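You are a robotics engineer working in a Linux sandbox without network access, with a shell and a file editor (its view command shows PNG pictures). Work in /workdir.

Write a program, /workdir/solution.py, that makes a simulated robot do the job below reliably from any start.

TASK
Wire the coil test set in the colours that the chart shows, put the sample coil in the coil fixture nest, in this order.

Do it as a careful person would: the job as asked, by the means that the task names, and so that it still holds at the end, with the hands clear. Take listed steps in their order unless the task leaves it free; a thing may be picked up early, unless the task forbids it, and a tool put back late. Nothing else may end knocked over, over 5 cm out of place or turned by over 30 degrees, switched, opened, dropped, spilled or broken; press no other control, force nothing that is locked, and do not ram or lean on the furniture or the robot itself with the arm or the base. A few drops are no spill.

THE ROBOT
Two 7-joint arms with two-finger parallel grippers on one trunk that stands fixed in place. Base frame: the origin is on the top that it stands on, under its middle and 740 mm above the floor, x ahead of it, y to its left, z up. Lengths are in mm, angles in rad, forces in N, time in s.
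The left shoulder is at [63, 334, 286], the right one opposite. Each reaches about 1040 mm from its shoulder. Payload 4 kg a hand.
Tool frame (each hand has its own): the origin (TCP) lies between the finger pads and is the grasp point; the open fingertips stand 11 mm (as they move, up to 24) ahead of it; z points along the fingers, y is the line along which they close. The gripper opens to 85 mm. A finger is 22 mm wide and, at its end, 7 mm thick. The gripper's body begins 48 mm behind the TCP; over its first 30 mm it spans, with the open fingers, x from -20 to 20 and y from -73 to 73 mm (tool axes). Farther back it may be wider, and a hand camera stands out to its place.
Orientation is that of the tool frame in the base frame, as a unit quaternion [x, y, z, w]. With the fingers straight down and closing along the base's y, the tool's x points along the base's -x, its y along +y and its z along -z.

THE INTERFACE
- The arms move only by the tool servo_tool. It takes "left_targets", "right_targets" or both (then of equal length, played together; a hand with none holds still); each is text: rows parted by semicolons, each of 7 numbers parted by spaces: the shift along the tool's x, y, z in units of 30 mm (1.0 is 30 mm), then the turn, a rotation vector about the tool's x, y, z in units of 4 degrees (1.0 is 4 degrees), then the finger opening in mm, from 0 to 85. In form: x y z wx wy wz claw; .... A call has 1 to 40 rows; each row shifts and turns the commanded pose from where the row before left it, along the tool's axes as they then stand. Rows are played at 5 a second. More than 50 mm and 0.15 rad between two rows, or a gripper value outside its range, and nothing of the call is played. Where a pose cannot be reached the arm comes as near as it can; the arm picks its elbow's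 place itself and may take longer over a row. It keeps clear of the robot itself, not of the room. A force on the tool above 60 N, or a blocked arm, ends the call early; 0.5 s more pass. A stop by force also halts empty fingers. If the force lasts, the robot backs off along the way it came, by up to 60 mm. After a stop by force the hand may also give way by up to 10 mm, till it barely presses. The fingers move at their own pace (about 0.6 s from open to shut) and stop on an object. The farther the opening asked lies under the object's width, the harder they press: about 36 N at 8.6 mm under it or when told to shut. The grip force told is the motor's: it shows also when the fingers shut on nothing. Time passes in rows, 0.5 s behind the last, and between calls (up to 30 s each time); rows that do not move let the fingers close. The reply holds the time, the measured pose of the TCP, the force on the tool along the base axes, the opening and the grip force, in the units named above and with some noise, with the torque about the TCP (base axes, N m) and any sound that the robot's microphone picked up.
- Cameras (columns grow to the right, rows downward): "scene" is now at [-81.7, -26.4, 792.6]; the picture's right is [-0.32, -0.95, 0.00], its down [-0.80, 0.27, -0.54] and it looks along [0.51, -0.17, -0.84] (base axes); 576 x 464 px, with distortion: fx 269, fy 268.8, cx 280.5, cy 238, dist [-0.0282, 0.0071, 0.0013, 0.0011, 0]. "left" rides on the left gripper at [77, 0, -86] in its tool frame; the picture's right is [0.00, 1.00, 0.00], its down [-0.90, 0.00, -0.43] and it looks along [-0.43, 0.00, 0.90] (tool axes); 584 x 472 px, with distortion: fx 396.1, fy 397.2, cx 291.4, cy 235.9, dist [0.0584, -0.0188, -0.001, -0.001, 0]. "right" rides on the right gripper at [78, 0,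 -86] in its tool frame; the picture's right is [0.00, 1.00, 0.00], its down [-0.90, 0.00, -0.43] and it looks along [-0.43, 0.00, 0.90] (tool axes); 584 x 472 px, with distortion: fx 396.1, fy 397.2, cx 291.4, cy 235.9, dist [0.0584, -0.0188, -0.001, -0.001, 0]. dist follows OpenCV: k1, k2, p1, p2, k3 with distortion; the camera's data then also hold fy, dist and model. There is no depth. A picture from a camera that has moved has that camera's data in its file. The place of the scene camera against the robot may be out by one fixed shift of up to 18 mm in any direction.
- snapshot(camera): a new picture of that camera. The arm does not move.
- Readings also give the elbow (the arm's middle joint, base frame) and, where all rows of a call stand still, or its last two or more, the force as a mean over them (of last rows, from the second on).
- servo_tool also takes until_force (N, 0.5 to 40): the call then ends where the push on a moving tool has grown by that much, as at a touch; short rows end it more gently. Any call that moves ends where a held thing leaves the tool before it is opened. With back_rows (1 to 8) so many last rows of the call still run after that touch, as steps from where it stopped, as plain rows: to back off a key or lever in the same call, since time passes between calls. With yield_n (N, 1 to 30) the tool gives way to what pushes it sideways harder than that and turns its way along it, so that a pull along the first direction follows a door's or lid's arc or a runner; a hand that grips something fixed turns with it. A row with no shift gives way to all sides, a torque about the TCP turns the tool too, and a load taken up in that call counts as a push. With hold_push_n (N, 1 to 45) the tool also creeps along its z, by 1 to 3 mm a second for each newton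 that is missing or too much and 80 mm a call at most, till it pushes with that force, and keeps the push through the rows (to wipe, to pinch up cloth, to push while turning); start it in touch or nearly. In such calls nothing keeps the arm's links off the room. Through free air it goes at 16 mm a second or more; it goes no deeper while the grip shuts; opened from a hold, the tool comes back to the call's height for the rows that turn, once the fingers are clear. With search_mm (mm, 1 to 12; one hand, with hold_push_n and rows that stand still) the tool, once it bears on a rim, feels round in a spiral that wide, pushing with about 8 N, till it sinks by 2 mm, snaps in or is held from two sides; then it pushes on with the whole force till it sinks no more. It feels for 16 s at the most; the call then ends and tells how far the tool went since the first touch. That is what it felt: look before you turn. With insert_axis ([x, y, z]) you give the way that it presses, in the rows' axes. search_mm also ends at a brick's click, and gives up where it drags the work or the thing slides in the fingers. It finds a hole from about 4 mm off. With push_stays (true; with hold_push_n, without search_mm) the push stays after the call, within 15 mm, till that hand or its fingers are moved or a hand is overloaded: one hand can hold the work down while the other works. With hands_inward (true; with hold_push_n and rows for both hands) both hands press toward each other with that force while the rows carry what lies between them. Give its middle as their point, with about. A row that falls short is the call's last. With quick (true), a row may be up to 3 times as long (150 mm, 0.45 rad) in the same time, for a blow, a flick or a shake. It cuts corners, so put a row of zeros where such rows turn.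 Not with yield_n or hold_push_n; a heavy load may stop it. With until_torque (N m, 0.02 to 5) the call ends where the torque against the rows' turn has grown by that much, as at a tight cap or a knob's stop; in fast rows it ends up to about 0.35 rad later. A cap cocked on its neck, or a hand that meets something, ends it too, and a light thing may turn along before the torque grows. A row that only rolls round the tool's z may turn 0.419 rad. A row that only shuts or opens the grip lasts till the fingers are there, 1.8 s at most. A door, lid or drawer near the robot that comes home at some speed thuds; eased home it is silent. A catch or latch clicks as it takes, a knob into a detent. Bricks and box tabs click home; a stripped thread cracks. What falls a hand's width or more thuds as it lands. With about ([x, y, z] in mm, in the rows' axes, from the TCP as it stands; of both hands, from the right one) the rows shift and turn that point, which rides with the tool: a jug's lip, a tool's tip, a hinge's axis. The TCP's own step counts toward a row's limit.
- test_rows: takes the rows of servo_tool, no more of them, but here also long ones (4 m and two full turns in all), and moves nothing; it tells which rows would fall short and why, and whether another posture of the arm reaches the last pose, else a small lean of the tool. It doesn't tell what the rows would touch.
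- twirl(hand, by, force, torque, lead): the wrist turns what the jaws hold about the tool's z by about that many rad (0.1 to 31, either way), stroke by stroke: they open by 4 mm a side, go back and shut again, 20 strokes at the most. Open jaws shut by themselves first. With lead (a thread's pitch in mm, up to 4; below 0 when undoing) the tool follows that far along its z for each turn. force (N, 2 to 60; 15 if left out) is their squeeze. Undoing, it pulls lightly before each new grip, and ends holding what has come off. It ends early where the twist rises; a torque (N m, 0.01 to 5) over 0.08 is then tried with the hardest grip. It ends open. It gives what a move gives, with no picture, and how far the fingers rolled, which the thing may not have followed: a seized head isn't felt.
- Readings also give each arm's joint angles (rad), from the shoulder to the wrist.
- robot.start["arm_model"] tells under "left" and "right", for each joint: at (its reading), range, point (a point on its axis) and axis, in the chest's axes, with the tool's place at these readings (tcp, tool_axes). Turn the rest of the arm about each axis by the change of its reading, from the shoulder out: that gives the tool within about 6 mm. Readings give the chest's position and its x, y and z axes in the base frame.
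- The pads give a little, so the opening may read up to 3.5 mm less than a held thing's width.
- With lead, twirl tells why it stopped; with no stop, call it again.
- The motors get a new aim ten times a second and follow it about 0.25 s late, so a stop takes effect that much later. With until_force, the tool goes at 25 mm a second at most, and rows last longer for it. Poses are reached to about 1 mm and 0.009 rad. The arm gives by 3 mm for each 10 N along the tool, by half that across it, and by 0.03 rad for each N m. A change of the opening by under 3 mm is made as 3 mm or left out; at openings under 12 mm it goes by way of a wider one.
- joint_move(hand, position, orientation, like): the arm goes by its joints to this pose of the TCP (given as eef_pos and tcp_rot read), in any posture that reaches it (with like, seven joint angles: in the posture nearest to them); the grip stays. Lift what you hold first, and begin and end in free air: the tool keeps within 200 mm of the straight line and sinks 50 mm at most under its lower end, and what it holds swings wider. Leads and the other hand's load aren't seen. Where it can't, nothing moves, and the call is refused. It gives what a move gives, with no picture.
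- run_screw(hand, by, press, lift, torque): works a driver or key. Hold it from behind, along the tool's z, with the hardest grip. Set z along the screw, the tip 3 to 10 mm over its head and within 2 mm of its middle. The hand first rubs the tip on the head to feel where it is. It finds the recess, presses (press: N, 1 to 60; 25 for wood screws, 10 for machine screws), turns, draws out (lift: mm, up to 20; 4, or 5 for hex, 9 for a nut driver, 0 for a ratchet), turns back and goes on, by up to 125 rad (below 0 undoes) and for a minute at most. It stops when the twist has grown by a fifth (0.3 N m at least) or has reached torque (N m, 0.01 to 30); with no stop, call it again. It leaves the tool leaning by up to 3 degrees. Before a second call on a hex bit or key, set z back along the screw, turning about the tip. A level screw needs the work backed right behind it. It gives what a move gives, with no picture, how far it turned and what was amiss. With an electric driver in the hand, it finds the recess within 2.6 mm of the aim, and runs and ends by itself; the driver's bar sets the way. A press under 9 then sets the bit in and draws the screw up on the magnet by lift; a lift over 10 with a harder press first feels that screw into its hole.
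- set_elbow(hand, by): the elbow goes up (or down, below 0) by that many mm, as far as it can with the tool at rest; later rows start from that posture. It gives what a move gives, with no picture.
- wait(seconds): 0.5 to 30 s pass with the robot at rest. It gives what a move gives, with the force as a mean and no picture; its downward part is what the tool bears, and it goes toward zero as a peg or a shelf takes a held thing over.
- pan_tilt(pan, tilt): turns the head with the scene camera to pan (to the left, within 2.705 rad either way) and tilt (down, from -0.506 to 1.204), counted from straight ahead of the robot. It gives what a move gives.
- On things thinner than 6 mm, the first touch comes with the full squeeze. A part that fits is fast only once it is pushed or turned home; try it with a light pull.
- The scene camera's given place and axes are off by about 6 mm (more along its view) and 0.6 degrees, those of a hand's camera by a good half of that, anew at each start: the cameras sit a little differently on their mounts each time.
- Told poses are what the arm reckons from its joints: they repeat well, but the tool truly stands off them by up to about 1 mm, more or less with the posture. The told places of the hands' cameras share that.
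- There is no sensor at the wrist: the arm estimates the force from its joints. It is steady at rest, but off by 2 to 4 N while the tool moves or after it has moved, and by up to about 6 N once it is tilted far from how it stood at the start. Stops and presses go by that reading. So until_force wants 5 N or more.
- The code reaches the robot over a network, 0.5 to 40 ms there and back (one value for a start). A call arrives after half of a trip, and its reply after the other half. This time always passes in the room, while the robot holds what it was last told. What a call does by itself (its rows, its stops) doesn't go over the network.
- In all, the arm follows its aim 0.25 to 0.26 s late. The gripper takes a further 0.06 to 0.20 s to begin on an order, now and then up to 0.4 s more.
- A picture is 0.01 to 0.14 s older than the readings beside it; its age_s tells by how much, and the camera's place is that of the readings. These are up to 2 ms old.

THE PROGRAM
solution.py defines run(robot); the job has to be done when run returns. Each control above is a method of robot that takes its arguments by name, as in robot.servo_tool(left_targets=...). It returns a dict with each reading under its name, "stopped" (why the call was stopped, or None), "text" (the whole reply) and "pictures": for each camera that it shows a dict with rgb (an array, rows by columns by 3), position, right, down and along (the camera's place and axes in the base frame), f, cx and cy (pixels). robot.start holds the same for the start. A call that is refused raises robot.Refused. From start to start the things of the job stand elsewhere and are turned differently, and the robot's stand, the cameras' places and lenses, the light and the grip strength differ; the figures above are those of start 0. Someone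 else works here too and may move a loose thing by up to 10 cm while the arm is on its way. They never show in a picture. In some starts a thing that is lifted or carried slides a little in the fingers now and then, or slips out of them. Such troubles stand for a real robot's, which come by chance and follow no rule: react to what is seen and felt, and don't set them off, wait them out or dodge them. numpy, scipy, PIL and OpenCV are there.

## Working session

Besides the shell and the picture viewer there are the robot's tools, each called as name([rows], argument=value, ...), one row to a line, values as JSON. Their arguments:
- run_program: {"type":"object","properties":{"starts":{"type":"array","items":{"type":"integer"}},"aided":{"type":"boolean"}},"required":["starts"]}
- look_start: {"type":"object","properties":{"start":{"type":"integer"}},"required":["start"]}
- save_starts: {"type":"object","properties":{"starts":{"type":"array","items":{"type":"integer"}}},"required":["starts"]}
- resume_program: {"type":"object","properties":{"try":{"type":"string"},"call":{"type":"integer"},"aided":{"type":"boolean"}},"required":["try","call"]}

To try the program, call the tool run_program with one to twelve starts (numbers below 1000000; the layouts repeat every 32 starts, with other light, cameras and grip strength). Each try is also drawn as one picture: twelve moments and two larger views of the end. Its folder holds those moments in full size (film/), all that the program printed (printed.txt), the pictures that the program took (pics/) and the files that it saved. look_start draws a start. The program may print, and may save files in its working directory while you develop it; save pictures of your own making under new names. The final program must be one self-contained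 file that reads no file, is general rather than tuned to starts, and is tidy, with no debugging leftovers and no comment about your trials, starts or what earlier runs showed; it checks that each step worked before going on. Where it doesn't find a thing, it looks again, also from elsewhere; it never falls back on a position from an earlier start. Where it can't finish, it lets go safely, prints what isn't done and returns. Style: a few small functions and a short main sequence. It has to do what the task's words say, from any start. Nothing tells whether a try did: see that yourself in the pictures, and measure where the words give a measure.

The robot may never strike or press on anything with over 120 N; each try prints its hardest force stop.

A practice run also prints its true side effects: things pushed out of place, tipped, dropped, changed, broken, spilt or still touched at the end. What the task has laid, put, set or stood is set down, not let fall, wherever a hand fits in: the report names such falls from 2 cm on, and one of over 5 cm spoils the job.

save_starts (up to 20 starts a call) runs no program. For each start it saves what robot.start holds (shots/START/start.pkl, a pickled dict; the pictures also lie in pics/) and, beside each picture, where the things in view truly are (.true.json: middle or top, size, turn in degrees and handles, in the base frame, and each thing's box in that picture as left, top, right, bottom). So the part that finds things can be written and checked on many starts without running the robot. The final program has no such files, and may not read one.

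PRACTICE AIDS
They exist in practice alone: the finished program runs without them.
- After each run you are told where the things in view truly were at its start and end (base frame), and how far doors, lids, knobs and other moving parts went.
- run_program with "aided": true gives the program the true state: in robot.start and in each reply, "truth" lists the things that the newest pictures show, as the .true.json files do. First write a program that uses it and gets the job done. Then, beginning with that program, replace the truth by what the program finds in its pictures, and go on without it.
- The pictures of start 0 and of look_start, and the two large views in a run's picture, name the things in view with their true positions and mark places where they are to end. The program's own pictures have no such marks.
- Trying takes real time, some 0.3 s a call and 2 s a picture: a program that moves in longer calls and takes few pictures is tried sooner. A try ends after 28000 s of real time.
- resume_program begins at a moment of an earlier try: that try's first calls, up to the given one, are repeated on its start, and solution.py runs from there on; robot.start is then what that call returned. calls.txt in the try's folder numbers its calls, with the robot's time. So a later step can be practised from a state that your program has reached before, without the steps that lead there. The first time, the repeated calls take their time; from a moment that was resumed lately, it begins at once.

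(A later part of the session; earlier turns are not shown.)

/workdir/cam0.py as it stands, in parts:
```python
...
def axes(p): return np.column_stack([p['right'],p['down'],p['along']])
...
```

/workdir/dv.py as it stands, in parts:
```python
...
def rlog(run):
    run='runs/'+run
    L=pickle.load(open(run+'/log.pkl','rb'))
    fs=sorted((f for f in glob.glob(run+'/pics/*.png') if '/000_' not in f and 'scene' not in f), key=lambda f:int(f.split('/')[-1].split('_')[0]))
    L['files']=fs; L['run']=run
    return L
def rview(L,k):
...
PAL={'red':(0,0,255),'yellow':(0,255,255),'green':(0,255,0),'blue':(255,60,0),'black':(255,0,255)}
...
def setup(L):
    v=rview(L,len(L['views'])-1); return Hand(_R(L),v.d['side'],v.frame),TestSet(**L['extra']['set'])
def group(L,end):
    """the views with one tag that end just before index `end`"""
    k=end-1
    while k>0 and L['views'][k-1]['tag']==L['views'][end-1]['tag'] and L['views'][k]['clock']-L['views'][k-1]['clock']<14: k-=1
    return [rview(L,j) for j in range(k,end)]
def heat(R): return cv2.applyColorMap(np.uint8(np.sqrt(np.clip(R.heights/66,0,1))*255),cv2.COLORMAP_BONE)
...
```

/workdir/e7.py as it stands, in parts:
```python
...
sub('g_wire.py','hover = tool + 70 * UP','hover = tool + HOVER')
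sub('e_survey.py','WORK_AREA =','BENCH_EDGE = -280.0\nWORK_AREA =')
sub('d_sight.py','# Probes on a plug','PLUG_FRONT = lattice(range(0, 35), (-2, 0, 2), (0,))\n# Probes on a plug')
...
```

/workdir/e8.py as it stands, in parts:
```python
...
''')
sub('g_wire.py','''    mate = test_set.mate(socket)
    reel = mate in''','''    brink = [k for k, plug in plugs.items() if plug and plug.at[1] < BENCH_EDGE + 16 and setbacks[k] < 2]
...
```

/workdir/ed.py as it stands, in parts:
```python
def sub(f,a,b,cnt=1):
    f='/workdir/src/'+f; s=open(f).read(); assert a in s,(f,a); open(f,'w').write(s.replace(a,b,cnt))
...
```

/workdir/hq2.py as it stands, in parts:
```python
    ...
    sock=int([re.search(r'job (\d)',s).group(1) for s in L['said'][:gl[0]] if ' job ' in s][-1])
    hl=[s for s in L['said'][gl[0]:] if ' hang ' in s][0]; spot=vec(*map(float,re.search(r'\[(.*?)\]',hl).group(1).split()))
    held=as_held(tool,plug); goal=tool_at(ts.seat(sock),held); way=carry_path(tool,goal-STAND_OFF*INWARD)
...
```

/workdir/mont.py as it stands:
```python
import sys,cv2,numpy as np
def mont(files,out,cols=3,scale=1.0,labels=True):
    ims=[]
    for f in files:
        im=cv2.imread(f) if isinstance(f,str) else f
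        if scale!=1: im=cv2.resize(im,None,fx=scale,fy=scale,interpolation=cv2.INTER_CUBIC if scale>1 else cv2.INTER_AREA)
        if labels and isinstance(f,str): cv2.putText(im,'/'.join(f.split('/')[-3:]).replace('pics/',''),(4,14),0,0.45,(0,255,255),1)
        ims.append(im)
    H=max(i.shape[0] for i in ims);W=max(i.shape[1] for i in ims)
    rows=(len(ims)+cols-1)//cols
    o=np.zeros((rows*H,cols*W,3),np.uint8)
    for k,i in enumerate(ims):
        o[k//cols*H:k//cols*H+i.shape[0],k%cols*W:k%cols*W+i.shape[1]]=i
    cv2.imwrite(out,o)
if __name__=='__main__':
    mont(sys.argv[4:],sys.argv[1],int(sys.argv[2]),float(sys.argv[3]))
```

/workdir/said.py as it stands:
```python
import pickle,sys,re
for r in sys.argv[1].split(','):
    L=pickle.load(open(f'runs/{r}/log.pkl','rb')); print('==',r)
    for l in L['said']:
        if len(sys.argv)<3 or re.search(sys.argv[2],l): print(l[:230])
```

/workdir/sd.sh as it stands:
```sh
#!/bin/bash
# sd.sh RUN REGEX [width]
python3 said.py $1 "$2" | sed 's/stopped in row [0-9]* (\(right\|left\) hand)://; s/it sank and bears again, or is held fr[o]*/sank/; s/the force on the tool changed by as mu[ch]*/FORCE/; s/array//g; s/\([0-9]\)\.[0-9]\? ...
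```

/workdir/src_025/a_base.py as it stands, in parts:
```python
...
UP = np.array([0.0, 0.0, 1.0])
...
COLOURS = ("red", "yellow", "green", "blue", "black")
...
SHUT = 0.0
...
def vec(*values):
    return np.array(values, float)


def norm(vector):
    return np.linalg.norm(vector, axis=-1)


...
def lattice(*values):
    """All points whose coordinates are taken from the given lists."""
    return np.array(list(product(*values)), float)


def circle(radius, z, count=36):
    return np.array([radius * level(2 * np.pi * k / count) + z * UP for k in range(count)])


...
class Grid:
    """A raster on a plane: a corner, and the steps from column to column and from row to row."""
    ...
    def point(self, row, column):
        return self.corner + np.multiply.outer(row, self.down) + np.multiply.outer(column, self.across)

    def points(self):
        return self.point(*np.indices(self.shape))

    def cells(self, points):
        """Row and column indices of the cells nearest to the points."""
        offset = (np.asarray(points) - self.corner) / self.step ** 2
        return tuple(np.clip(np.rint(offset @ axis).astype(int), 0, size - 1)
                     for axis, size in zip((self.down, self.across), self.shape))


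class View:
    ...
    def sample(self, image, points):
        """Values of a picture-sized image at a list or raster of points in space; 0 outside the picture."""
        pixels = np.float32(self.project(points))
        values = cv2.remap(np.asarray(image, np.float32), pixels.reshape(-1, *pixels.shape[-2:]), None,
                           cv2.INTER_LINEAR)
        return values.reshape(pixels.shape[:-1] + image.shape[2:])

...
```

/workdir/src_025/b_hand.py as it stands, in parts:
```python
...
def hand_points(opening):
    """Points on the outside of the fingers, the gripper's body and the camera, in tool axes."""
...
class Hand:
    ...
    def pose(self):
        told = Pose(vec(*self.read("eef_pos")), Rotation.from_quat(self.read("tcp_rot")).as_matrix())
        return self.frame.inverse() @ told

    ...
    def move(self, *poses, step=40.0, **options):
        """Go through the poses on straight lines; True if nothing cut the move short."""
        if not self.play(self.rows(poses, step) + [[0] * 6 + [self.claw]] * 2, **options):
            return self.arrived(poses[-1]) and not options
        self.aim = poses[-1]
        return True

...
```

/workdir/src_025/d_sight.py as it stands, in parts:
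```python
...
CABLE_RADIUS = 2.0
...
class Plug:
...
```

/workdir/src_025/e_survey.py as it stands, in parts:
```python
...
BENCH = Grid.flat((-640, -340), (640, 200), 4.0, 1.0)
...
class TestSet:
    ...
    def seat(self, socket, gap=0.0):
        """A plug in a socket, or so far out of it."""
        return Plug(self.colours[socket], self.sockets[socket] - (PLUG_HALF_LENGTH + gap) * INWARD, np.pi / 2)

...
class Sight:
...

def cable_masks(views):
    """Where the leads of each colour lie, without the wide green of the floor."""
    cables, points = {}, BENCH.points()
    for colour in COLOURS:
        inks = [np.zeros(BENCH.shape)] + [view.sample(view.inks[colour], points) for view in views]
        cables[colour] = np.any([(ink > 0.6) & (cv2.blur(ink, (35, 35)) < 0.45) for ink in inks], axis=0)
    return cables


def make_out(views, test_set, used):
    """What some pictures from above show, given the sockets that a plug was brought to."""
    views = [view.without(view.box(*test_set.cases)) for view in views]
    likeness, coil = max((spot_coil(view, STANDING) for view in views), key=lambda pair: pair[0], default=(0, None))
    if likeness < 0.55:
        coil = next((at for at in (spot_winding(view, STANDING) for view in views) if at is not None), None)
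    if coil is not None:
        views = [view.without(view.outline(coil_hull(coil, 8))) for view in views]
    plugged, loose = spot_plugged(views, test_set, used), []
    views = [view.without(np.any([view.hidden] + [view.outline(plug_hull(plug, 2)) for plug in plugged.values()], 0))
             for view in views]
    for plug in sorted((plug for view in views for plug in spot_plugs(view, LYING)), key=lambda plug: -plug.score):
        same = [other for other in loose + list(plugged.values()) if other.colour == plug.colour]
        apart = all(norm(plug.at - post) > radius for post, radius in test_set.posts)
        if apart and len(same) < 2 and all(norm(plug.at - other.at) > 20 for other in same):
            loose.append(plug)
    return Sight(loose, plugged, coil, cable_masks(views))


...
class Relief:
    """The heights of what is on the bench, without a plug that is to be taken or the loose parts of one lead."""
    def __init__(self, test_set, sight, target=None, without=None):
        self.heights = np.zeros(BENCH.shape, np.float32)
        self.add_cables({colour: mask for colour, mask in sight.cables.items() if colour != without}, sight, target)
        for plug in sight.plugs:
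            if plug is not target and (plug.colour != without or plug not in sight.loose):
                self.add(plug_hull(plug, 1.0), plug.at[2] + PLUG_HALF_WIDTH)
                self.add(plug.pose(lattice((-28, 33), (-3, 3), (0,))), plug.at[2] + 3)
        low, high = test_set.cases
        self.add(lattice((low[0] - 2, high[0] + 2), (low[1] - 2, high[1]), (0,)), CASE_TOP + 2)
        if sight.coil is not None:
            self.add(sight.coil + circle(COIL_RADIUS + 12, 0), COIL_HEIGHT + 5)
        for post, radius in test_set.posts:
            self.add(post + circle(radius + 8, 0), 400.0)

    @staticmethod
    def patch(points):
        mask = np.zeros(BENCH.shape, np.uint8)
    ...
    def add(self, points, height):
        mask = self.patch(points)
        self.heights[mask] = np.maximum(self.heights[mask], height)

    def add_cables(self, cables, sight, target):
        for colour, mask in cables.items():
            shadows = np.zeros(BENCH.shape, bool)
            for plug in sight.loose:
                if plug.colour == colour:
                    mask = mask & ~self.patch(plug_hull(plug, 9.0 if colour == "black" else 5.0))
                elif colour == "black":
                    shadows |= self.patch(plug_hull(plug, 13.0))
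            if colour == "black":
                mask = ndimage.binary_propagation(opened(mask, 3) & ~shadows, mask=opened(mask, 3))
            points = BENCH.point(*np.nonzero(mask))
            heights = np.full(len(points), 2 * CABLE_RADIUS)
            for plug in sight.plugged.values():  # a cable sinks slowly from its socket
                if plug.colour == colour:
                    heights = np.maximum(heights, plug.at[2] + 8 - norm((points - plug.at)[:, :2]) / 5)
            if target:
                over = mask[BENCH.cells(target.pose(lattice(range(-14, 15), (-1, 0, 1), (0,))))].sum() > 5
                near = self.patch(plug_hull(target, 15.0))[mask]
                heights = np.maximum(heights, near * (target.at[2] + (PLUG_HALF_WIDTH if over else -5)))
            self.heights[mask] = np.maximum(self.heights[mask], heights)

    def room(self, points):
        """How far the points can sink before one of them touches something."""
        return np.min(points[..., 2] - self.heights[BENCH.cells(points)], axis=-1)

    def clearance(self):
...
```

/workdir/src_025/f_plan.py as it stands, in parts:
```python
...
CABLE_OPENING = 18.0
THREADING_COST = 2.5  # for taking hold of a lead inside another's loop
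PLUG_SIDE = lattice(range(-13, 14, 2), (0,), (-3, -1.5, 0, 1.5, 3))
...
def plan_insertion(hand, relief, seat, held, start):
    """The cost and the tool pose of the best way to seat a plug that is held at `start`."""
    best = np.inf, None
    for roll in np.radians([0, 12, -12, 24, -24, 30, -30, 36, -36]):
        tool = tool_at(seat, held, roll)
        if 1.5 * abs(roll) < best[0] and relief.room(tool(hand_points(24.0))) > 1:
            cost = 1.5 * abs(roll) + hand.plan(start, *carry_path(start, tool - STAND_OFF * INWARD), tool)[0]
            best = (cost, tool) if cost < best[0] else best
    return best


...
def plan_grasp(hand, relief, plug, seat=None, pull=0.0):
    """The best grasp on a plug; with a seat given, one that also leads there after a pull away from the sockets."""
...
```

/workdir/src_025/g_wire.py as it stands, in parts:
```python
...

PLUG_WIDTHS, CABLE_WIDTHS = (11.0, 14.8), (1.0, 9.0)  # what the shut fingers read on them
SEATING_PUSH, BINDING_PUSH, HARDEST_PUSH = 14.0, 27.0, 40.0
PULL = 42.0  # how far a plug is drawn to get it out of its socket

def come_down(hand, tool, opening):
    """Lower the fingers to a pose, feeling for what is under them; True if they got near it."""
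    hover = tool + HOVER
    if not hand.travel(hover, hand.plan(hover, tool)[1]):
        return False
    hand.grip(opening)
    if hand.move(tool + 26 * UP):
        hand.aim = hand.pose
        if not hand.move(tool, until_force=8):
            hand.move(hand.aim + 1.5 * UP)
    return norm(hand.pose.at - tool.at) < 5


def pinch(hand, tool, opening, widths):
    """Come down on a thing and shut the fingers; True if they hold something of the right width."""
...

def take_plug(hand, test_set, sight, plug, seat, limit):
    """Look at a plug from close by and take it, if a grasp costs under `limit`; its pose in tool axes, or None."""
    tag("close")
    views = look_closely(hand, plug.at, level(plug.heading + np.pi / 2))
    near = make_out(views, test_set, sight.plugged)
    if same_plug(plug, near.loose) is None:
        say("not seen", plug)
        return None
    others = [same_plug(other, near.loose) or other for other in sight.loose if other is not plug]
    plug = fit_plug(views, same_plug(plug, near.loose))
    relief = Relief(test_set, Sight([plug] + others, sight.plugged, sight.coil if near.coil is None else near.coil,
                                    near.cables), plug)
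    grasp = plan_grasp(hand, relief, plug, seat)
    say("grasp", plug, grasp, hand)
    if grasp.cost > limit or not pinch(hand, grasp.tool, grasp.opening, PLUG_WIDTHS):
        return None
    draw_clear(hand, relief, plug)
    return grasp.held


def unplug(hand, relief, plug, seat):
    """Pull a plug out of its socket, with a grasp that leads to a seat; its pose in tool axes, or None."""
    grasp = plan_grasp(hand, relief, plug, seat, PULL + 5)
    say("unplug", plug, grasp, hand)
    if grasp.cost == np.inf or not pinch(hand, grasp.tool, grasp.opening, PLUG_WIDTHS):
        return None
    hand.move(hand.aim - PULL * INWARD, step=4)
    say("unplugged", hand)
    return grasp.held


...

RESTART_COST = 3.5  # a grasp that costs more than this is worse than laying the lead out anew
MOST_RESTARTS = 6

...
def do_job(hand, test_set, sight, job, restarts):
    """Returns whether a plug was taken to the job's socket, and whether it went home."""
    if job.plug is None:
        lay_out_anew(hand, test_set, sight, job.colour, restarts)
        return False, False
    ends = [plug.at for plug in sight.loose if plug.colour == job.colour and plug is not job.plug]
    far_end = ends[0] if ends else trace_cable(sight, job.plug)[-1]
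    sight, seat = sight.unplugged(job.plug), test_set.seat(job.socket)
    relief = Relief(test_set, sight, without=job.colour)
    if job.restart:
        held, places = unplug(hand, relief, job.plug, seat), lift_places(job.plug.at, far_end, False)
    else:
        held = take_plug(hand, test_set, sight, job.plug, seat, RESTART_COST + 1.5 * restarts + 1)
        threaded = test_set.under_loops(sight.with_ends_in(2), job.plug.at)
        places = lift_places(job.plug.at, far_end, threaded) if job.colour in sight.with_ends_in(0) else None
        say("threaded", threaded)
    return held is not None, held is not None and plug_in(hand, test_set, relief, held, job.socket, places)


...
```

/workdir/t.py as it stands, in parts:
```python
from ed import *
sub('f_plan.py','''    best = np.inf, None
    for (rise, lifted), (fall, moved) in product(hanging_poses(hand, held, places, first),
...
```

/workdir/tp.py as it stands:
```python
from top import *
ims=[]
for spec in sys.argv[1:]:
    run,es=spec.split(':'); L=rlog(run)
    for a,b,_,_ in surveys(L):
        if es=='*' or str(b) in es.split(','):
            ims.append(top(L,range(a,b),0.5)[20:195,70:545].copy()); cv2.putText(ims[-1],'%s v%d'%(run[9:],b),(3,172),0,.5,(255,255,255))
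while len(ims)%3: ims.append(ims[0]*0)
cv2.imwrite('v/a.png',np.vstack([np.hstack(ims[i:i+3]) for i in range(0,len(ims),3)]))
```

View /workdir/v/a.png

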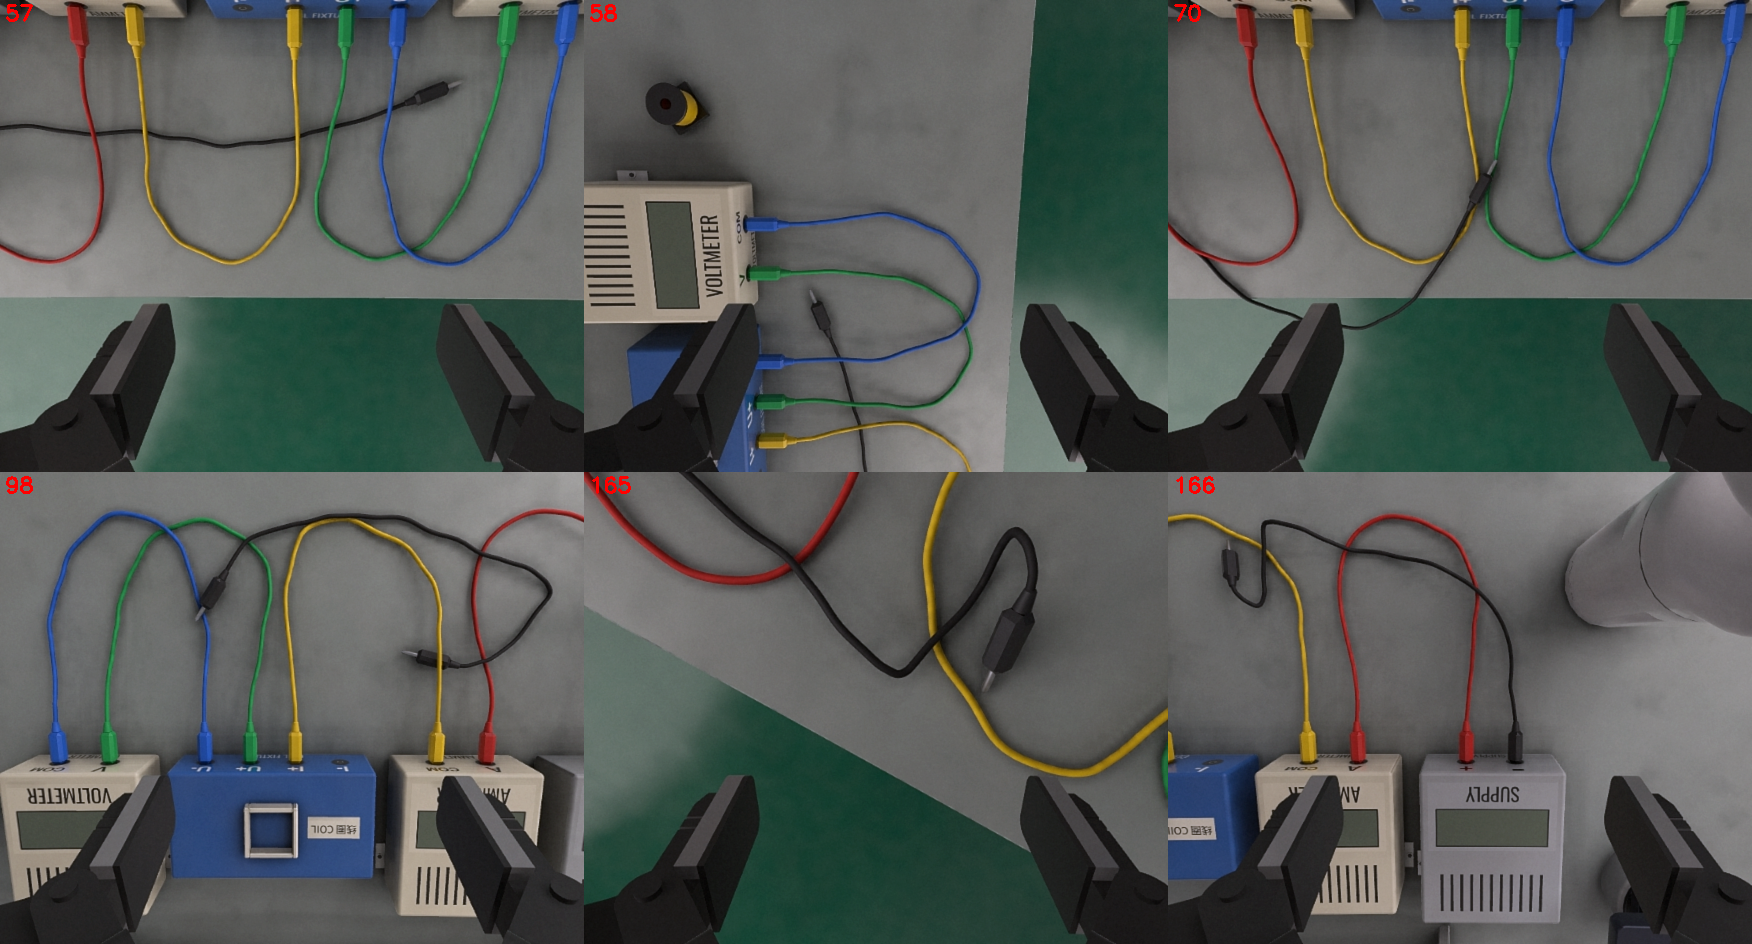

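```bash
cd /workdir && ./sd.sh 029_start501 "job|grasp|no grip|carried|laid|hang|unplug|search|press|caught|hoist" 150 | sed -n '17,200p' | cut -c1-150 | head -110
```

```text
v33 search [ 0 -5 1] [0, 5, 0] [#126 w12 F[1, 0, 0] sank ]
v33 press True 6 [177 -23 51] [ -2 -16 1] [#132 w12 F[-1, -16, 2] ]
v36 job 6 green[-227 -142] h175 s1.98 1.87 
v38 grasp green[-226 -141 11] h174 r8 s1.97 cost 0 z34 open26 zaxis[-17 2 -98] held[-3 0 23] [#147 w85 F[0, 0, 0] ]
v38 carried True [#156 w13 F[0, 1, 0] ]
v38 search [ 1 -9 4] [1, 7, 4] [#157 w13 F[0, 2, 0] sank ]
v38 press True 8 [ 35 -15 56] [ 1 -16 -1] [#165 w13 F[1, -15, -1] heard: snap]
v41 job 3 yellow[-309 -150] h174 s2.05 3.00 
v43 grasp yellow[-308 -150] h175 s2.09 cost inf [#182 w84 F[0, 1, -2] ]
v46 job 3 None 3.50 RESTART yellow
v46 hoist [ 159 -146 24] [ 178 -191 607] [ 160 -200 34]
v49 job 3 yellow[-148 -186] h255 s2.08 0.28 
v51 grasp yellow[-149 -186] h256 s2.08 cost 0 z27 open26 zaxis[ -4 -17 -98] held[-3 -0 21] [#210 w84 F[0, 2, 0] ]
v51 hang [ 256 -140 0 ] None
v51 carried True [#218 w13 F[0, 2, 0] ]
v51 search [ 0 -6 1] [0, 9, 1] [#219 w13 F[0, 1, 0] sank ]
v51 press True 4 [-153 -24 50] [ 1 -17 -1] [#223 w12 F[1, -15, -2] heard: snap]
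v54 job 5 yellow[ 205 -224] h310 s1.55 2.00 
v56 grasp yellow[ 189 -212 27] h291 r25 s1.53 cost 4 z44 open28 zaxis[ 45 -62 -64] held[ 2 -0 21] [#238 w85 F[2, 2, 0] ]
v56 no grip [-0 0 0] [#245 w2 F[0, 1, 1] ]
v66 job 5 yellow[ 215 -199] h90 s1.86 2.24 
v68 grasp yellow[ 213 -197] h88 s1.80 cost 4 z29 open44 zaxis[ 0 0 -100] held[-9 0 23 ] [#273 w85 F[-1, 1, 0] ]
v68 no grip [0 0 1] [#280 w19 F[2, 2, 3] ]
v78 job 5 yellow[-153 -16 29] h90 s0.00 5.00 RESTART yellow
v78 unplug yellow[-153 -16 29] h90 s0.00 cost 0 z47 open26 zaxis[ 0 17 -98] held[-4 0 19 ] [#304 w85 F[-1, 2, 0] ]
v78 unplugged [#310 w13 F[0, 2, 0] heard: pop]
v78 hang [-421 -100 0 ] [ 117 -177 599]
v78 carried True [#312 w12 F[0, 2, 0] ]
v78 search [ 0 -5 0] [0, 6, 0] [#313 w12 F[-1, 0, 1] sank ]
v78 press True 5 [-11 -23 46] [ 0 -18 -0] [#318 w12 F[1, -16, 0] heard: snap]
v88 job 3 yellow[-236 -140] h35 s2.02 2.00 
v90 grasp yellow[-235 -137] h32 s1.97 cost 2 z28 open20 zaxis[-11 17 -98] held[ 0 -0 22] [#347 w85 F[0, 3, 2] ]
v90 no grip [ 0 -0 0] [#354 w18 F[0, 1, 1] ]
v100 job 3 yellow[-238 -139] h35 s2.01 3.80 
v102 grasp yellow[-235 -136] h34 s1.98 cost 2 z28 open20 zaxis[-12 17 -98] held[ 0 -0 22] [#383 w85 F[1, 2, 1] ]
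v102 no grip [-0 0 -0] [#390 w18 F[0, 1, 2] ]
v112 job 3 yellow[-239 -138] h35 s2.01 5.60 
v114 grasp yellow[-236 -135] h34 s1.96 cost 2 z28 open20 zaxis[-12 17 -98] held[ 0 -0 22] [#419 w85 F[1, 2, 2] ]
v114 no grip [0 0 0] [#426 w18 F[1, 1, 1] ]
v124 job 3 yellow[-11 -16 29] h90 s0.00 6.50 RESTART yellow
v124 unplug yellow[-11 -16 29] h90 s0.00 cost 0 z47 open26 zaxis[ 0 17 -98] held[-4 0 19 ] [#450 w85 F[0, 2, 1] ]
v124 unplugged [#457 w13 F[0, 2, 1] heard: pop]
v124 hang [ 256 -140 0 ] [-159 -177 599]
v124 carried True [#459 w12 F[2, 2, 1] ]
v124 search [ 0 -4 1] [0, 6, 1] [#460 w12 F[1, 2, 0] sank ]
v124 press True 4 [-152 -22 47] [ -0 -20 -0] [#464 w12 F[1, -18, 0] heard: snap]
v134 job 5 yellow[ 233 -168] h340 s2.09 2.00 
v136 grasp yellow[ 222 -170 18] h310 r33 s2.01 cost 4 z34 open25 zaxis[ 63 -20 -75] held[ 1 0 22] [#492 w85 F[1, 3, 1] ]
v136 carried True [#501 w13 F[0, 1, -1] ]
v136 search [ 0 -5 2] [0, 9, 3] [#502 w13 F[0, 0, 0] sank ]
v136 press True 5 [-11 -21 53] [ -0 -21 -1] [#507 w13 F[0, -21, -1] heard: snap]
v146 job 0 black[ 289 -182] h340 s1.48 1.41 
v148 grasp black[ 287 -183] h346 s1.50 cost 1 z27 open26 zaxis[ 17 -4 -98] held[ 3 -0 21] [#536 w85 F[1, 3, 0] ]
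v148 hang [ 46 -200 0 ] [ -50 -196 606]
v148 carried True [#545 w12 F[0, 2, 0] ]
v148 search [ 0 -4 1] [-0, 3, 0] [#546 w12 F[-1, 1, 1] sank ]
v148 press True 3 [-350 -24 46] [ 1 -22 -2 ] [#549 w12 F[1, -20, -2] ]
v158 job 4 black[ -15 -184] h20 s1.39 0.94 
v160 grasp black[ -10 -186 13 ] h-4 r3 s1.45 cost 0 z33 open26 zaxis[ 0 0 -100] held[ 4 0 20] [#577 w85 F[1, 2, 1] ]
v160 laid down [ -55 -156 7] [#586 w13 F[-1, 2,] ]
v163 job 4 black[ -45 -153] h14 s1.66 3.19 
v165 grasp black[ -44 -155] h17 s1.69 cost 0 z25 open26 zaxis[ 0 0 -100] held[-4 0 19] [#603 w85 F[2, 2, 1] ]
v165 laid down [ -59 -155 7] [#612 w12 F[0, 2, 1] ]
v168 job 0 black[-363 -16 29] h90 s0.00 3.50 RESTART black
v168 unplug black[-363 -16 29] h90 s0.00 cost 3 z44 open26 zaxis[-54 0 -84] held[-8 0 18] [#621 w85 F[0, 2, 0] ]
v168 unplugged [#628 w13 F[1, 2, 0] heard: pop]
v168 hang [ 46 -200 0 ] [-138 -178 599 ]
v168 carried True [#630 w12 F[0, 1, 0] ]
v168 search [ 0 -1 1] [0, 4, 1] [#631 w12 F[1, 0, 0] sank heard: snap]
v168 press True 2 [-352 -23 44] [ 1 -15 0] [#633 w12 F[2, -14, 1] ]
v171 job 4 black[ -10 -200] h350 s1.49 0.37 
v173 grasp black[ -9 -199 11] h351 r-2 s1.53 cost 0 z31 open26 zaxis[ 0 0 -100] held[ 4 0 20] [#650 w85 F[1, 3, 1] ]
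v173 laid down [ -54 -154 7] [#659 w13 F[1, 3, 1] ]
v178 job 4 black[ -46 -154] h14 s1.61 3.20 
v180 grasp black[ -45 -153] h16 s1.67 cost 0 z25 open26 zaxis[ 0 0 -100] held[ 4 -0 19] [#677 w85 F[2, 2, 2] ]
v180 laid down [ -60 -153 7] [#686 w13 F[1, 3, -1] ]
v185 job 4 black[ -61 -150] h19 s1.51 4.99 
v187 grasp black[ -59 -151] h24 s1.71 cost 0 z25 open26 zaxis[ 0 0 -100] held[-4 0 19] [#704 w85 F[2, 3, 0] ]
v187 laid down [ -59 -151 7] [#713 w13 F[0, 3, 0] ]
v190 job 4 black[-363 -16 29] h90 s0.00 5.00 RESTART black
v190 unplug black[-363 -16 29] h90 s0.00 cost inf [#722 w85 F[0, 3, 0] ]
v193 job 4 black[ -60 -150] h24 s1.56 1.41 
v195 grasp black[ -59 -151] h26 s1.64 cost 0 z25 open26 zaxis[ 0 0 -100] held[-4 0 19] [#733 w85 F[0, 2, 1] ]
v195 laid down [ -59 -151 7] [#740 w13 F[0, 2, 0] ]
v198 job 4 black[ -62 -150] h24 s1.68 3.22 
v200 grasp black[ -59 -149] h27 s1.69 cost 0 z25 open26 zaxis[ 0 0 -100] held[-4 0 19] [#756 w85 F[3, 3, 2] ]
v200 laid down [ -59 -149 7] [#765 w12 F[1, 3, 2] ]
v205 job 4 black[ -60 -148] h24 s1.59 5.01 
v207 grasp black[ -59 -148] h28 s1.69 cost 0 z25 open26 zaxis[ 0 0 -100] held[-4 0 19] [#782 w85 F[1, 2, 1] ]
v207 laid down [ -59 -148 7] [#791 w13 F[0, 1, 1] ]
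v210 job 0 black[-363 -16 29] h90 s0.00 6.50 RESTART black
v210 unplug black[-363 -16 29] h90 s0.00 cost 3 z44 open26 zaxis[-54 0 -84] held[-8 0 18] [#800 w85 F[1, 2, 1] ]
v210 unplugged [#807 w13 F[1, 1, 0] heard: pop]
v210 hang [ 46 -200 0 ] [-140 -178 599 ]
v210 carried True [#809 w12 F[0, 0, 1] ]
v210 search [ 0 -2 1] [0, 3, 1] [#810 w12 F[0, -1, 0] sank ]
v210 press True 3 [-352 -23 44] [ 3 -20 -0] [#813 w12 F[2, -22, 0] ]
v213 job 4 black[ -6 -198] h195 s1.29 1.17 
v215 grasp black[ -9 -198 9] h194 r-7 s1.36 cost 2 z29 open44 zaxis[-41 -49 -77] held[ 3 0 23] [#830 w85 F[-1, 2, 0] ]
v215 no grip [0 0 0 ] [#837 w33 F[-1, 0, 2] ]
v225 job 4 black[ -6 -189] h5 s1.36 2.35 
v227 grasp black[ -6 -190 12] h5 r3 s1.61 cost 0 z33 open26 zaxis[ 0 0 -100] held[ 4 0 20] [#864 w85 F[0, 1, 0] ]
v227 laid down [ -51 -160 7] [#873 w13 F[-1, 2, 4] ]
v230 job 4 black[ -47 -159] h20 s1.54 4.96 
v232 grasp black[ -47 -159] h19 s1.69 cost 0 z25 open26 zaxis[ 0 0 -100] held[-4 0 19] [#890 w85 F[0, 2, 1] ]
v232 laid down [ -77 -144 7] [#899 w12 F[2, 2, 1] ]
v235 job 4 black[ -77 -144] h35 s1.64 6.77 
v237 grasp black[ -76 -141] h34 s1.70 cost 0 z25 open26 zaxis[ 0 0 -100] held[-4 0 19] [#913 w85 F[0, 2, 1] ]
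v237 no grip [ 0 -0 0] [#920 w17 F[0, 3, 0] ]
v240 job 4 black[-363 -16 29] h90 s0.00 8.00 RESTART black
```

```bash
cd /workdir && ./sd.sh 029_start573 "job|grasp|no grip|carried|laid|hang|unplug|search|press|caught|hoist" 150 | sed -n '/^v5[7-9] /,$p' | head -50; python3 tp.py 029_start501:46,52,64,86,156,161,169,176,191 029_start573:57,62,70; python3 -c "
import cv2; im=cv2.imread('v/a.png'); print(im.shape)"
```

```text
v59 job 4 black[ -26 -160] h14 s1.38 2.00 
v61 grasp black[ -26 -161 13] h16 r8 s1.56 cost 0 z33 open26 zaxis[ 17 5 -98] held[-3 0 21] [#298 w85 F[2, 0, 2] ]
v61 laid down [ -78 -171 11] [#308 w13 F[2, 2, 1] FORCE ]
v64 job 4 black[ -80 -169] h20 s1.59 2.45 
v66 grasp black[ -80 -170 10] h20 s1.79 cost 0 z29 open26 zaxis[ 0 0 -100] held[-4 0 18] [#322 w85 F[0, 1, 1] ]
v66 laid down [ -80 -170 11] [#331 w13 F[2, 1, 4] FORCE ]
v69 job 0 black[-370 -16 31] h90 s0.00 3.50 RESTART black
v69 unplug black[-370 -16 31] h90 s0.00 cost 3 z47 open26 zaxis[-54 17 -83] held[-4 0 19] [#340 w85 F[1, -1, 1] ]
v69 unplugged [#347 w13 F[1, 2, 0] heard: pop]
v69 hang [ 39 -160 0 ] [-147 -169 605]
v69 carried True [#349 w12 F[1, 0, 1] ]
v69 search [ 0 -2 0] [1, 12, 0] [#350 w12 F[2, -2, 2] sank ]
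v69 press True 3 [-361 -23 47] [ 0 -18 2] [#353 w12 F[1, -18, 4] heard: snap]
v72 job 4 black[ -25 -162] h9 s1.10 2.00 
v74 grasp black[ -28 -163 13] h13 r10 s1.46 cost 0 z33 open26 zaxis[ 17 4 -98] held[-3 -0 20] [#368 w85 F[0, 1, 2] ]
v74 laid down [ -81 -173 10] [#378 w13 F[0, -1, 2] FORCE ]
v77 job 4 black[ -82 -173] h20 s1.56 2.46 
v79 grasp black[ -80 -172 11 ] h19 s1.80 cost 0 z29 open26 zaxis[ 0 0 -100] held[-4 0 18] [#392 w85 F[0, 0, 2] ]
v79 laid down [ -95 -173 10] [#401 w13 F[1, 0, 2] FORCE ]
v82 job 4 black[ -95 -172] h24 s1.63 4.95 
v84 grasp black[ -94 -172 9] h26 s1.73 cost 0 z28 open26 zaxis[ 0 0 -100] held[-4 0 18] [#415 w85 F[0, 0, 1] ]
v84 laid down [ -94 -173 9] [#424 w12 F[1, 0, 3] FORCE ]
v87 job 4 black[-370 -16 31] h90 s0.00 5.00 RESTART black
v87 unplug black[-370 -16 31] h90 s0.00 cost 3 z46 open20 zaxis[-54 0 -84] held[ 8 -0 18] [#433 w85 F[1, -1, 1] ]
v87 unplugged [#440 w13 F[0, 3, 2] heard: pop]
v87 hang [-475 -160 0 ] [-165 -178 599 ]
v87 carried True [#442 w13 F[1, -1, 0] ]
v87 search [-1 -4 1] [-0, 11, 1] [#443 w13 F[1, 0, 1] sank ]
v87 press True 5 [-73 -23 49] [ -0 -15 0] [#448 w13 F[1, -17, 0] heard: snap]
v90 job 0 black[-302 -171] h135 s1.12 2.00 
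v92 grasp black[-303 -172 8] h128 r9 s1.50 cost 3 z28 open44 zaxis[-33 10 -94] held[-2 -0 21] [#464 w85 F[0, 0, 1] ]
v92 carried True [#472 w13 F[0, -1, 0] ]
v92 search [ 5 -19] [5, 5, 6] [#473 w13 F[0, -8, 2] ]
v92 search [ 4 -19 6 ] [4, 5, 5] [#475 w12 F[0, 1, 1] sank ]
v92 press False 14 [-357 -14 54] [ 1 -40 1] [#489 w12 F[1, -42, 2] ]
v97 press True 5 [-365 -43 50] [ 4 -22 0] [#516 w8 F[5, -20, 1] ]
v110 lowered [-0 1 2] [#559 w33 F[2, -1, 0] FORCE ]
v114 lowered [1 0 0] [#581 w34 F[0, 2, 0] FORCE ]
(175, 1425, 3)
```

```bash
cd /workdir && cat > ins.py <<'E'
from dv import *
import re
def sight_at(L,ts,k):
    s=[s for s in L['said'] if s.startswith('v%d survey'%k)][0]
    used=[int(c) for c in re.search(r'\| in (\d*)',s).group(1)]
    n=3
    while L['views'][k-n-1]['tag']=='survey' and not any(x.startswith('v%d survey'%(k-n)) for x in L['said']): n+=1
    vs=[rview(L,j) for j in range(k-n,k)]
    return make_out(vs,ts,used),vs
if __name__=='__main__':
  ims=[]
  for run,k in (('029_start501',163),('029_start573',64),('029_start573',77)):
    L=rlog(run); hand,ts=setup(L); sight,vs=sight_at(L,ts,k)
    R=Relief(ts,sight,without='black')
    g=Grid((-220,20,4),(0.6,0,0),(0,-0.6,0),500,420)
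    im=heat(R)[BENCH.cells(g.points())]
    for c in COLOURS[:4]:
        m=sight.cables[c][BENCH.cells(g.points())]; cv2.drawContours(im,cv2.findContours(m.astype(np.uint8),1,1)[0],-1,PAL[c],1)
    v=min(vs[:3],key=lambda v:abs(v.camera.at[0]+50))
    ims.append(np.vstack([im,np.uint8(np.clip(1.4*v.sample(v.rgb,g.points()),0,255))[...,::-1]]))
  cv2.imwrite('v/a.png',np.hstack(ims))
E
python3 ins.py
```

```text
(no output)
```

View /workdir/v/a.png

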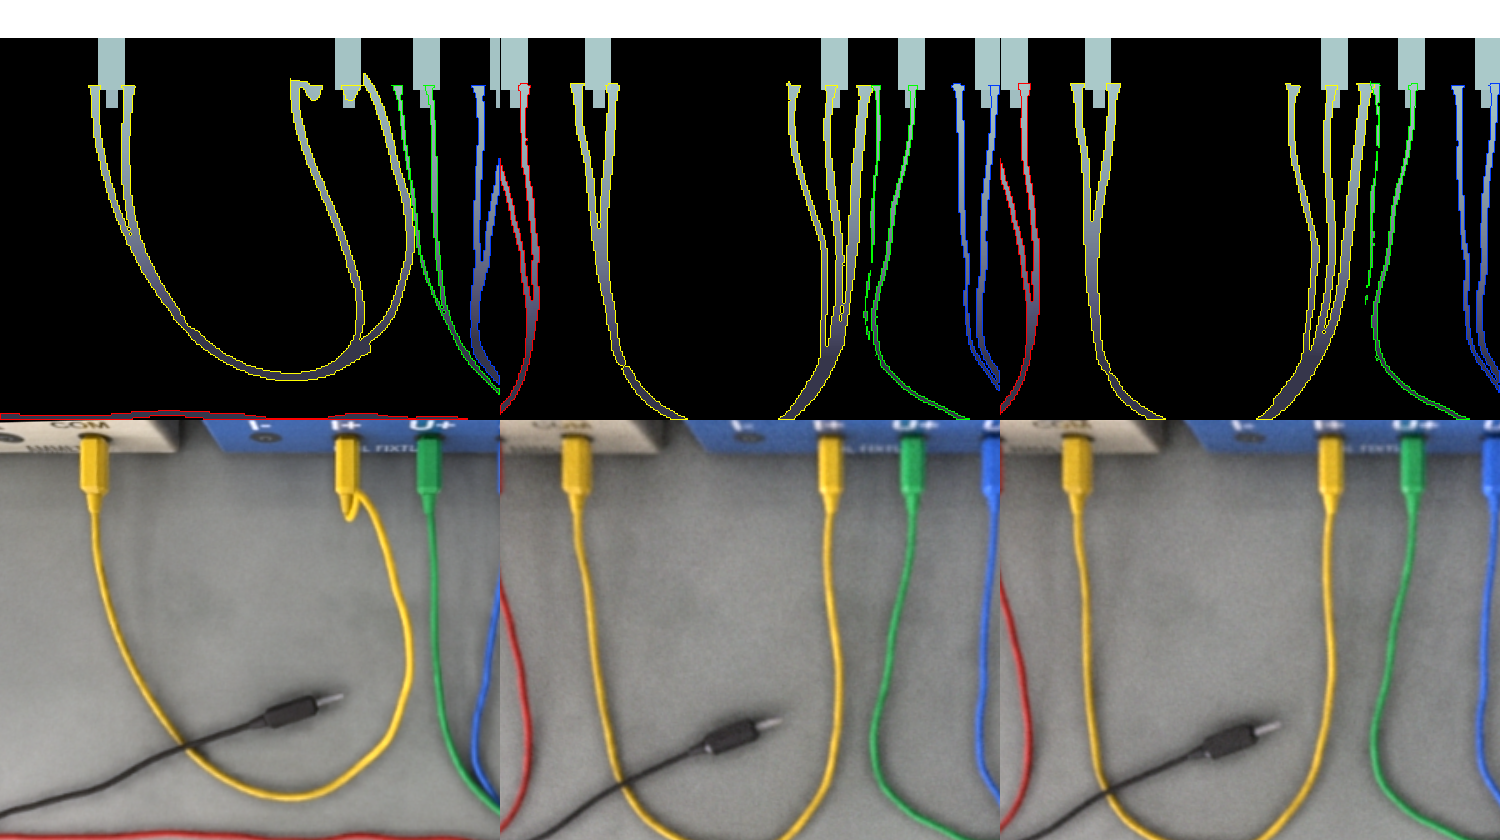

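```bash
cd /workdir && grep -h "no grip" <(for r in 029_start{135,501,542,543,544,553,557,564,566,569,570,573} 024_start{128,129,130,131,133,136,137,138,140,141,153}; do ./sd.sh $r "no grip" 100 | sed "s/^/$r /"; done) | awk '{print}' | cut -c1-90 | grep -v "start564\|start501"; cat > cu.py <<'E'
from dv import *
import re
ims=[]
for spec in sys.argv[1:]:
    run,ks=spec.split(':'); L=rlog(run)
    for k in map(int,ks.split(',')):
        s=[s for s in L['said'] if s.startswith('v%d grasp'%k)][0]
        at=vec(*map(float,re.search(r'\[(.*?)\]',s).group(1).split()))
        g=Grid((at[0]-45,at[1]+45,at[2]),(0.3,0,0),(0,-0.3,0),300,300)
        im=np.vstack([np.uint8(np.clip(1.4*v.sample(v.rgb,g.points()),0,255))[...,::-1] for v in (rview(L,k-2),rview(L,k-1))]).copy()
        cv2.putText(im,'%s v%d'%(run[9:],k),(4,16),0,0.5,(255,255,255),1); ims.append(im)
cv2.imwrite('v/a.png',np.hstack(ims))
E
python3 cu.py 029_start501:68,90,237 029_start564:102,166
```

```text
029_start557 v31 no grip [ 0 0 -0] [#145 w17 F[1, 0, 0] ]
029_start569 v59 no grip [-0 -0 17] [#312 w18 F[2, -1, 2] ]
029_start569 v69 no grip [-0 -0 0] [#366 w18 F[0, 0, 1] ]
024_start130 v160 no grip [-2 0 -9 ] [#640 w52 F[2, -2, 2] ]
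024_start131 v66 no grip [-0 0 -0] [#358 w17 F[0, -1, 2] ]
024_start136 v56 no grip [ 1 -0 5] [#274 w25 F[-2, 0, 1] ]
024_start136 v66 no grip [0 0 0] [#326 w0 F[-1, 0, 3] ]
024_start138 v41 no grip [1 6 7] [#206 w2 F[-3, 8, 8] ]
024_start138 v83 no grip [ 4 0 144] [#392 w85 F[-2, 1, 1] ]
024_start140 v39 no grip [-0 -0 0] [#181 w18 F[-2, -1, 0] ]
024_start140 v85 no grip [-0 -0 24] [#427 w52 F[2, 0, 1] ]
```

View /workdir/v/a.png

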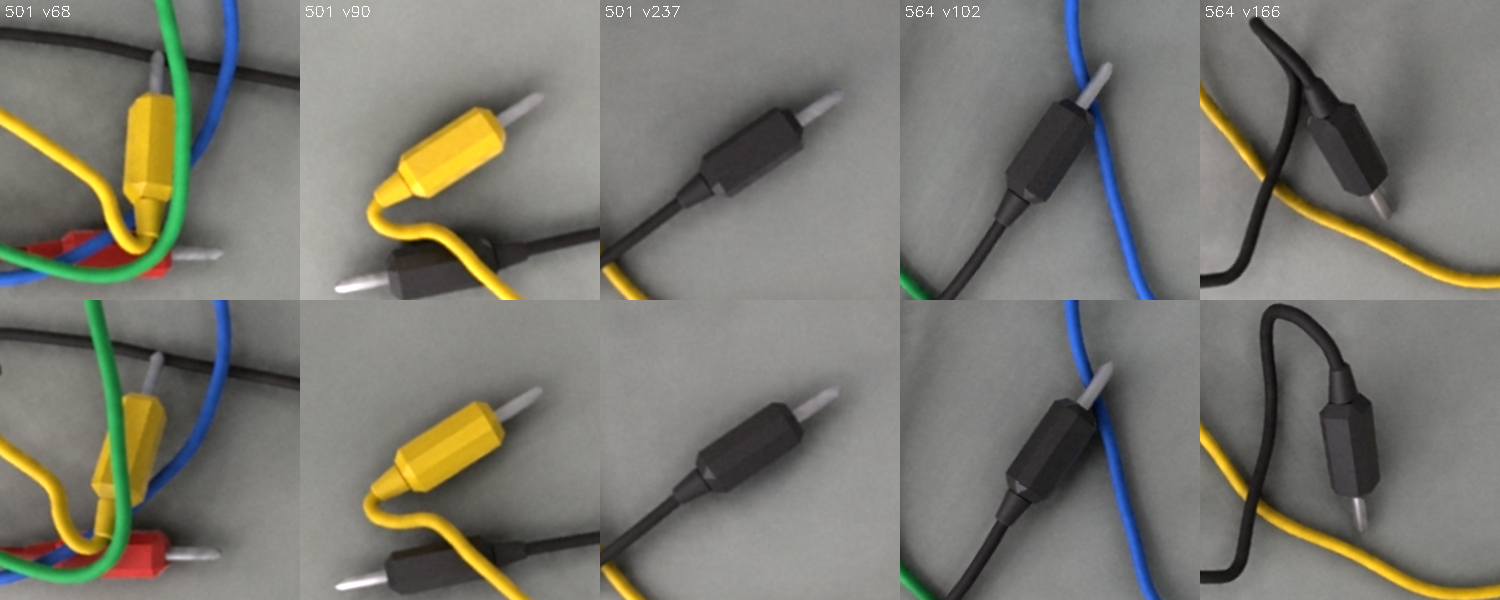

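```bash
cd /workdir && grep -n "PLUG_FRONT\|PLUG_LINE" src/*.py | head; python3 - <<'E'
from ed import *
# raised cables
sub('e_survey.py','''def cable_masks(views):
    """Where the leads of each colour lie, without the wide green of the floor."""
    cables, points = {}, BENCH.points()
    for colour in COLOURS:
        inks =''','''def cable_tops(plugged, colour, points):
    """How high a lead would reach over some points of the bench: it sinks slowly from its sockets."""
    slopes = [plug.at[2] + 8 - norm((points - plug.at)[..., :2]) / 5 for plug in plugged.values() if plug.colour == colour]
    return np.max([np.full(points.shape[:-1], 2 * CABLE_RADIUS), *slopes], axis=0)


def cable_masks(views, plugged):
    """Where the leads of each colour lie, without the wide green of the floor."""
    cables, points = {}, BENCH.points()
    for colour in COLOURS:
        points[..., 2] = np.maximum(cable_tops(plugged, colour, points) - 5, BENCH.corner[2])
        inks =''')
sub('e_survey.py',"cable_masks(views))","cable_masks(views, plugged))")
sub('e_survey.py','''            points = BENCH.point(*np.nonzero(mask))
            heights = np.full(len(points), 2 * CABLE_RADIUS)
            for plug in sight.plugged.values():  # a cable sinks slowly from its socket
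                if plug.colour == colour:
                    heights = np.maximum(heights, plug.at[2] + 8 - norm((points - plug.at)[:, :2]) / 5)
''','''            heights = cable_tops(sight.plugged, colour, BENCH.point(*np.nonzero(mask)))
''')
sub('e_survey.py','''        self.add_cables({colour: mask for colour, mask in sight.cables.items() if colour != without}, sight, target)
''','')
sub('e_survey.py','''            self.add(post + circle(radius + 8, 0), 400.0)
''','''            self.add(post + circle(radius + 8, 0), 400.0)
        self.solids = self.heights.copy()  # all but the cables, which give way
        self.add_cables({colour: mask for colour, mask in sight.cables.items() if colour != without}, sight, target)
''')
sub('e_survey.py','''    def room(self, points):
        """How far the points can sink before one of them touches something."""
        return np.min(points[..., 2] - self.heights[BENCH.cells(points)], axis=-1)
''','''    def room(self, points, cables=True):
        """How far the points can sink before one of them touches something."""
        return np.min(points[..., 2] - (self.heights if cables else self.solids)[BENCH.cells(points)], axis=-1)
''')
sub('f_plan.py',"relief.room(tool(hand_points(24.0))) > 1:","relief.room(tool(hand_points(24.0)), cables=False) > 1:")
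# grips across the corners
sub('g_wire.py',"PLUG_WIDTHS, CABLE_WIDTHS = (11.0, 14.8), (1.0, 9.0)  # what the shut fingers read on them\n",
"""# What the shut fingers read on a plug's faces, on its faces or across its corners, and on a cable.
FACE_WIDTHS, PLUG_WIDTHS, CABLE_WIDTHS = (11.0, 14.8), (11.0, 19.5), (1.0, 9.0)
PLUG_FLANKS = lattice(range(-14, 7, 2), range(-11, 12), (0,))
""")
sub('g_wire.py','''def take_plug(hand, test_set, sight, plug, seat, limit):
    """Look at a plug from close by and take it, if a grasp costs under `limit`; its pose in tool axes, or None."""''','''def take_plug(hand, test_set, sight, plug, seat, restarts):
    """Look at a plug from close by and take it; its pose in tool axes, or None.

    The more often its lead was laid out anew, the poorer a grasp will do.
    """''')
sub('g_wire.py','''    if grasp.cost > limit or not pinch(hand, grasp.tool, grasp.opening, PLUG_WIDTHS):
''','''    crowded = relief.heights[BENCH.cells(plug.pose(PLUG_FLANKS))].any()  # a wide grip may then hold a cable as well
    widths = FACE_WIDTHS if crowded and restarts < 2 else PLUG_WIDTHS
    if grasp.cost > RESTART_COST + 1.5 * restarts + 1 or not pinch(hand, grasp.tool, grasp.opening, widths):
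''')
sub('g_wire.py',"take_plug(hand, test_set, sight, job.plug, seat, RESTART_COST + 1.5 * restarts + 1)","take_plug(hand, test_set, sight, job.plug, seat, restarts)")
sub('g_wire.py',"RESTART_COST = 3.5  # a grasp that costs more than this is worse than laying the lead out anew\n","")
sub('f_plan.py',"THREADING_COST = 2.5","RESTART_COST = 3.5  # a grasp that costs more than this is worse than laying the lead out anew\nTHREADING_COST = 2.5")
sub('g_wire.py',"PULL = 42.0","PULL = 33.0")
sub('g_wire.py',"seat, PULL + 5)","seat, PULL + 3)")
# approach in the plane of the pads
sub('g_wire.py','''    if hand.move(tool + 26 * UP):
''','''    slant = UP if opening == SHUT else UP - tool.axes[2, 1] * tool.axes[:, 1]  # open fingers move along their pads
    if hand.move(tool + 26 * slant / slant[2]):
''')
E
./build.sh dev/log.py dev/run.py; python3 undef.py; python3 ins.py; cat > rc.py <<'E'
from dv import *
for n in (564,501,573,135,543,569):
    L=rlog('029_start%d'%n); hand,ts=setup(L)
    print(n,ts.sockets[[0,4,9],0],ts.posts[0][0])
    for y in (-120,-160,-200):
        out=[]
        for x in range(-400,-279,20):
            plug=Plug('black',vec(x,y,6.5),np.pi)
            R=Relief(ts,Sight([plug],{},None,{c:np.zeros(BENCH.shape,bool) for c in COLOURS}),plug)
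            out.append(round(float(plan_grasp(hand,R,plug,ts.seat(0)).cost),1))
        print('  ',y,out)
E
timeout 500 python3 rc.py
```

```text
src/d_sight.py:7:PLUG_LINE = lattice((-20, 0, 18), (0,), (0,))
src/d_sight.py:8:PLUG_FRONT = lattice(range(0, 35), (-2, 0, 2), (0,))
src/d_sight.py:100:    return [plug for plug in found if plug.score > 1.05 and view.sees(plug.pose(PLUG_LINE + 3 * UP)).all()]
src/g_wire.py:46:    if relief.heights[BENCH.cells(plug.pose(PLUG_FRONT))].any():
src/g_wire.py:142:    spots.sort(key=lambda spot: norm(spot.at - plug.at) / 12 - free[BENCH.cells(spot.pose(PLUG_LINE))].min())
unused []
564 [-352.5  -46.6  237.5] [-447.8 -180.5    0. ]
   -120 [inf, inf, 3.5, 2.8, 2.8, 1.9, 1.8]
   -160 [inf, inf, inf, 2.8, 2.8, 2.8, 1.8]
   -200 [inf, inf, inf, 2.8, 2.8, 2.8, 1.8]
501 [-363.4  -57.1  227.3] [-458.  -180.1    0. ]
   -120 [inf, inf, 2.8, 2.8, 2.8, 1.8, 1.8]
   -160 [inf, inf, 2.8, 2.8, 2.8, 1.9, 1.8]
   -200 [inf, inf, 2.8, 2.8, 2.8, 1.9, 1.8]
573 [-370.9  -65.5  218.2] [-465.7 -230.7    0. ]
   -120 [3.5, 2.8, 2.8, 2.0, 1.7, 1.7, 1.7]
   -160 [inf, 3.5, 2.8, 2.8, 1.9, 1.7, 1.7]
   -200 [inf, inf, 2.8, 2.8, 2.8, 1.7, 1.7]
135 [-363.7  -57.9  226.2] [-458.2 -229.3    0. ]
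   -120 [3.5, 2.8, 2.8, 2.8, 1.8, 1.7, 1.7]
   -160 [inf, 3.6, 2.8, 2.8, 2.8, 1.7, 1.7]
   -200 [inf, inf, 2.8, 2.8, 2.8, 1.8, 1.7]
543 [-370.6  -64.5  219.9] [-516.  -180.1    0. ]
   -120 [2.2, 2.1, 1.5, 1.3, 1.2, 1.2, 1.2]
   -160 [2.3, 2.2, 1.6, 1.4, 1.3, 1.2, 1.2]
   -200 [2.3, 2.2, 1.6, 1.4, 1.3, 1.2, 1.2]
569 [-379.4  -72.8  211.3] [ 408.2 -229.6    0. ]
   -120 [0.8, 0.8, 0.7, 0.6, 0.6, 0.6, 0.6]
   -160 [0.8, 0.8, 0.7, 0.6, 0.6, 0.6, 0.6]
   -200 [0.8, 0.8, 0.7, 0.6, 0.6, 0.6, 0.6]
```

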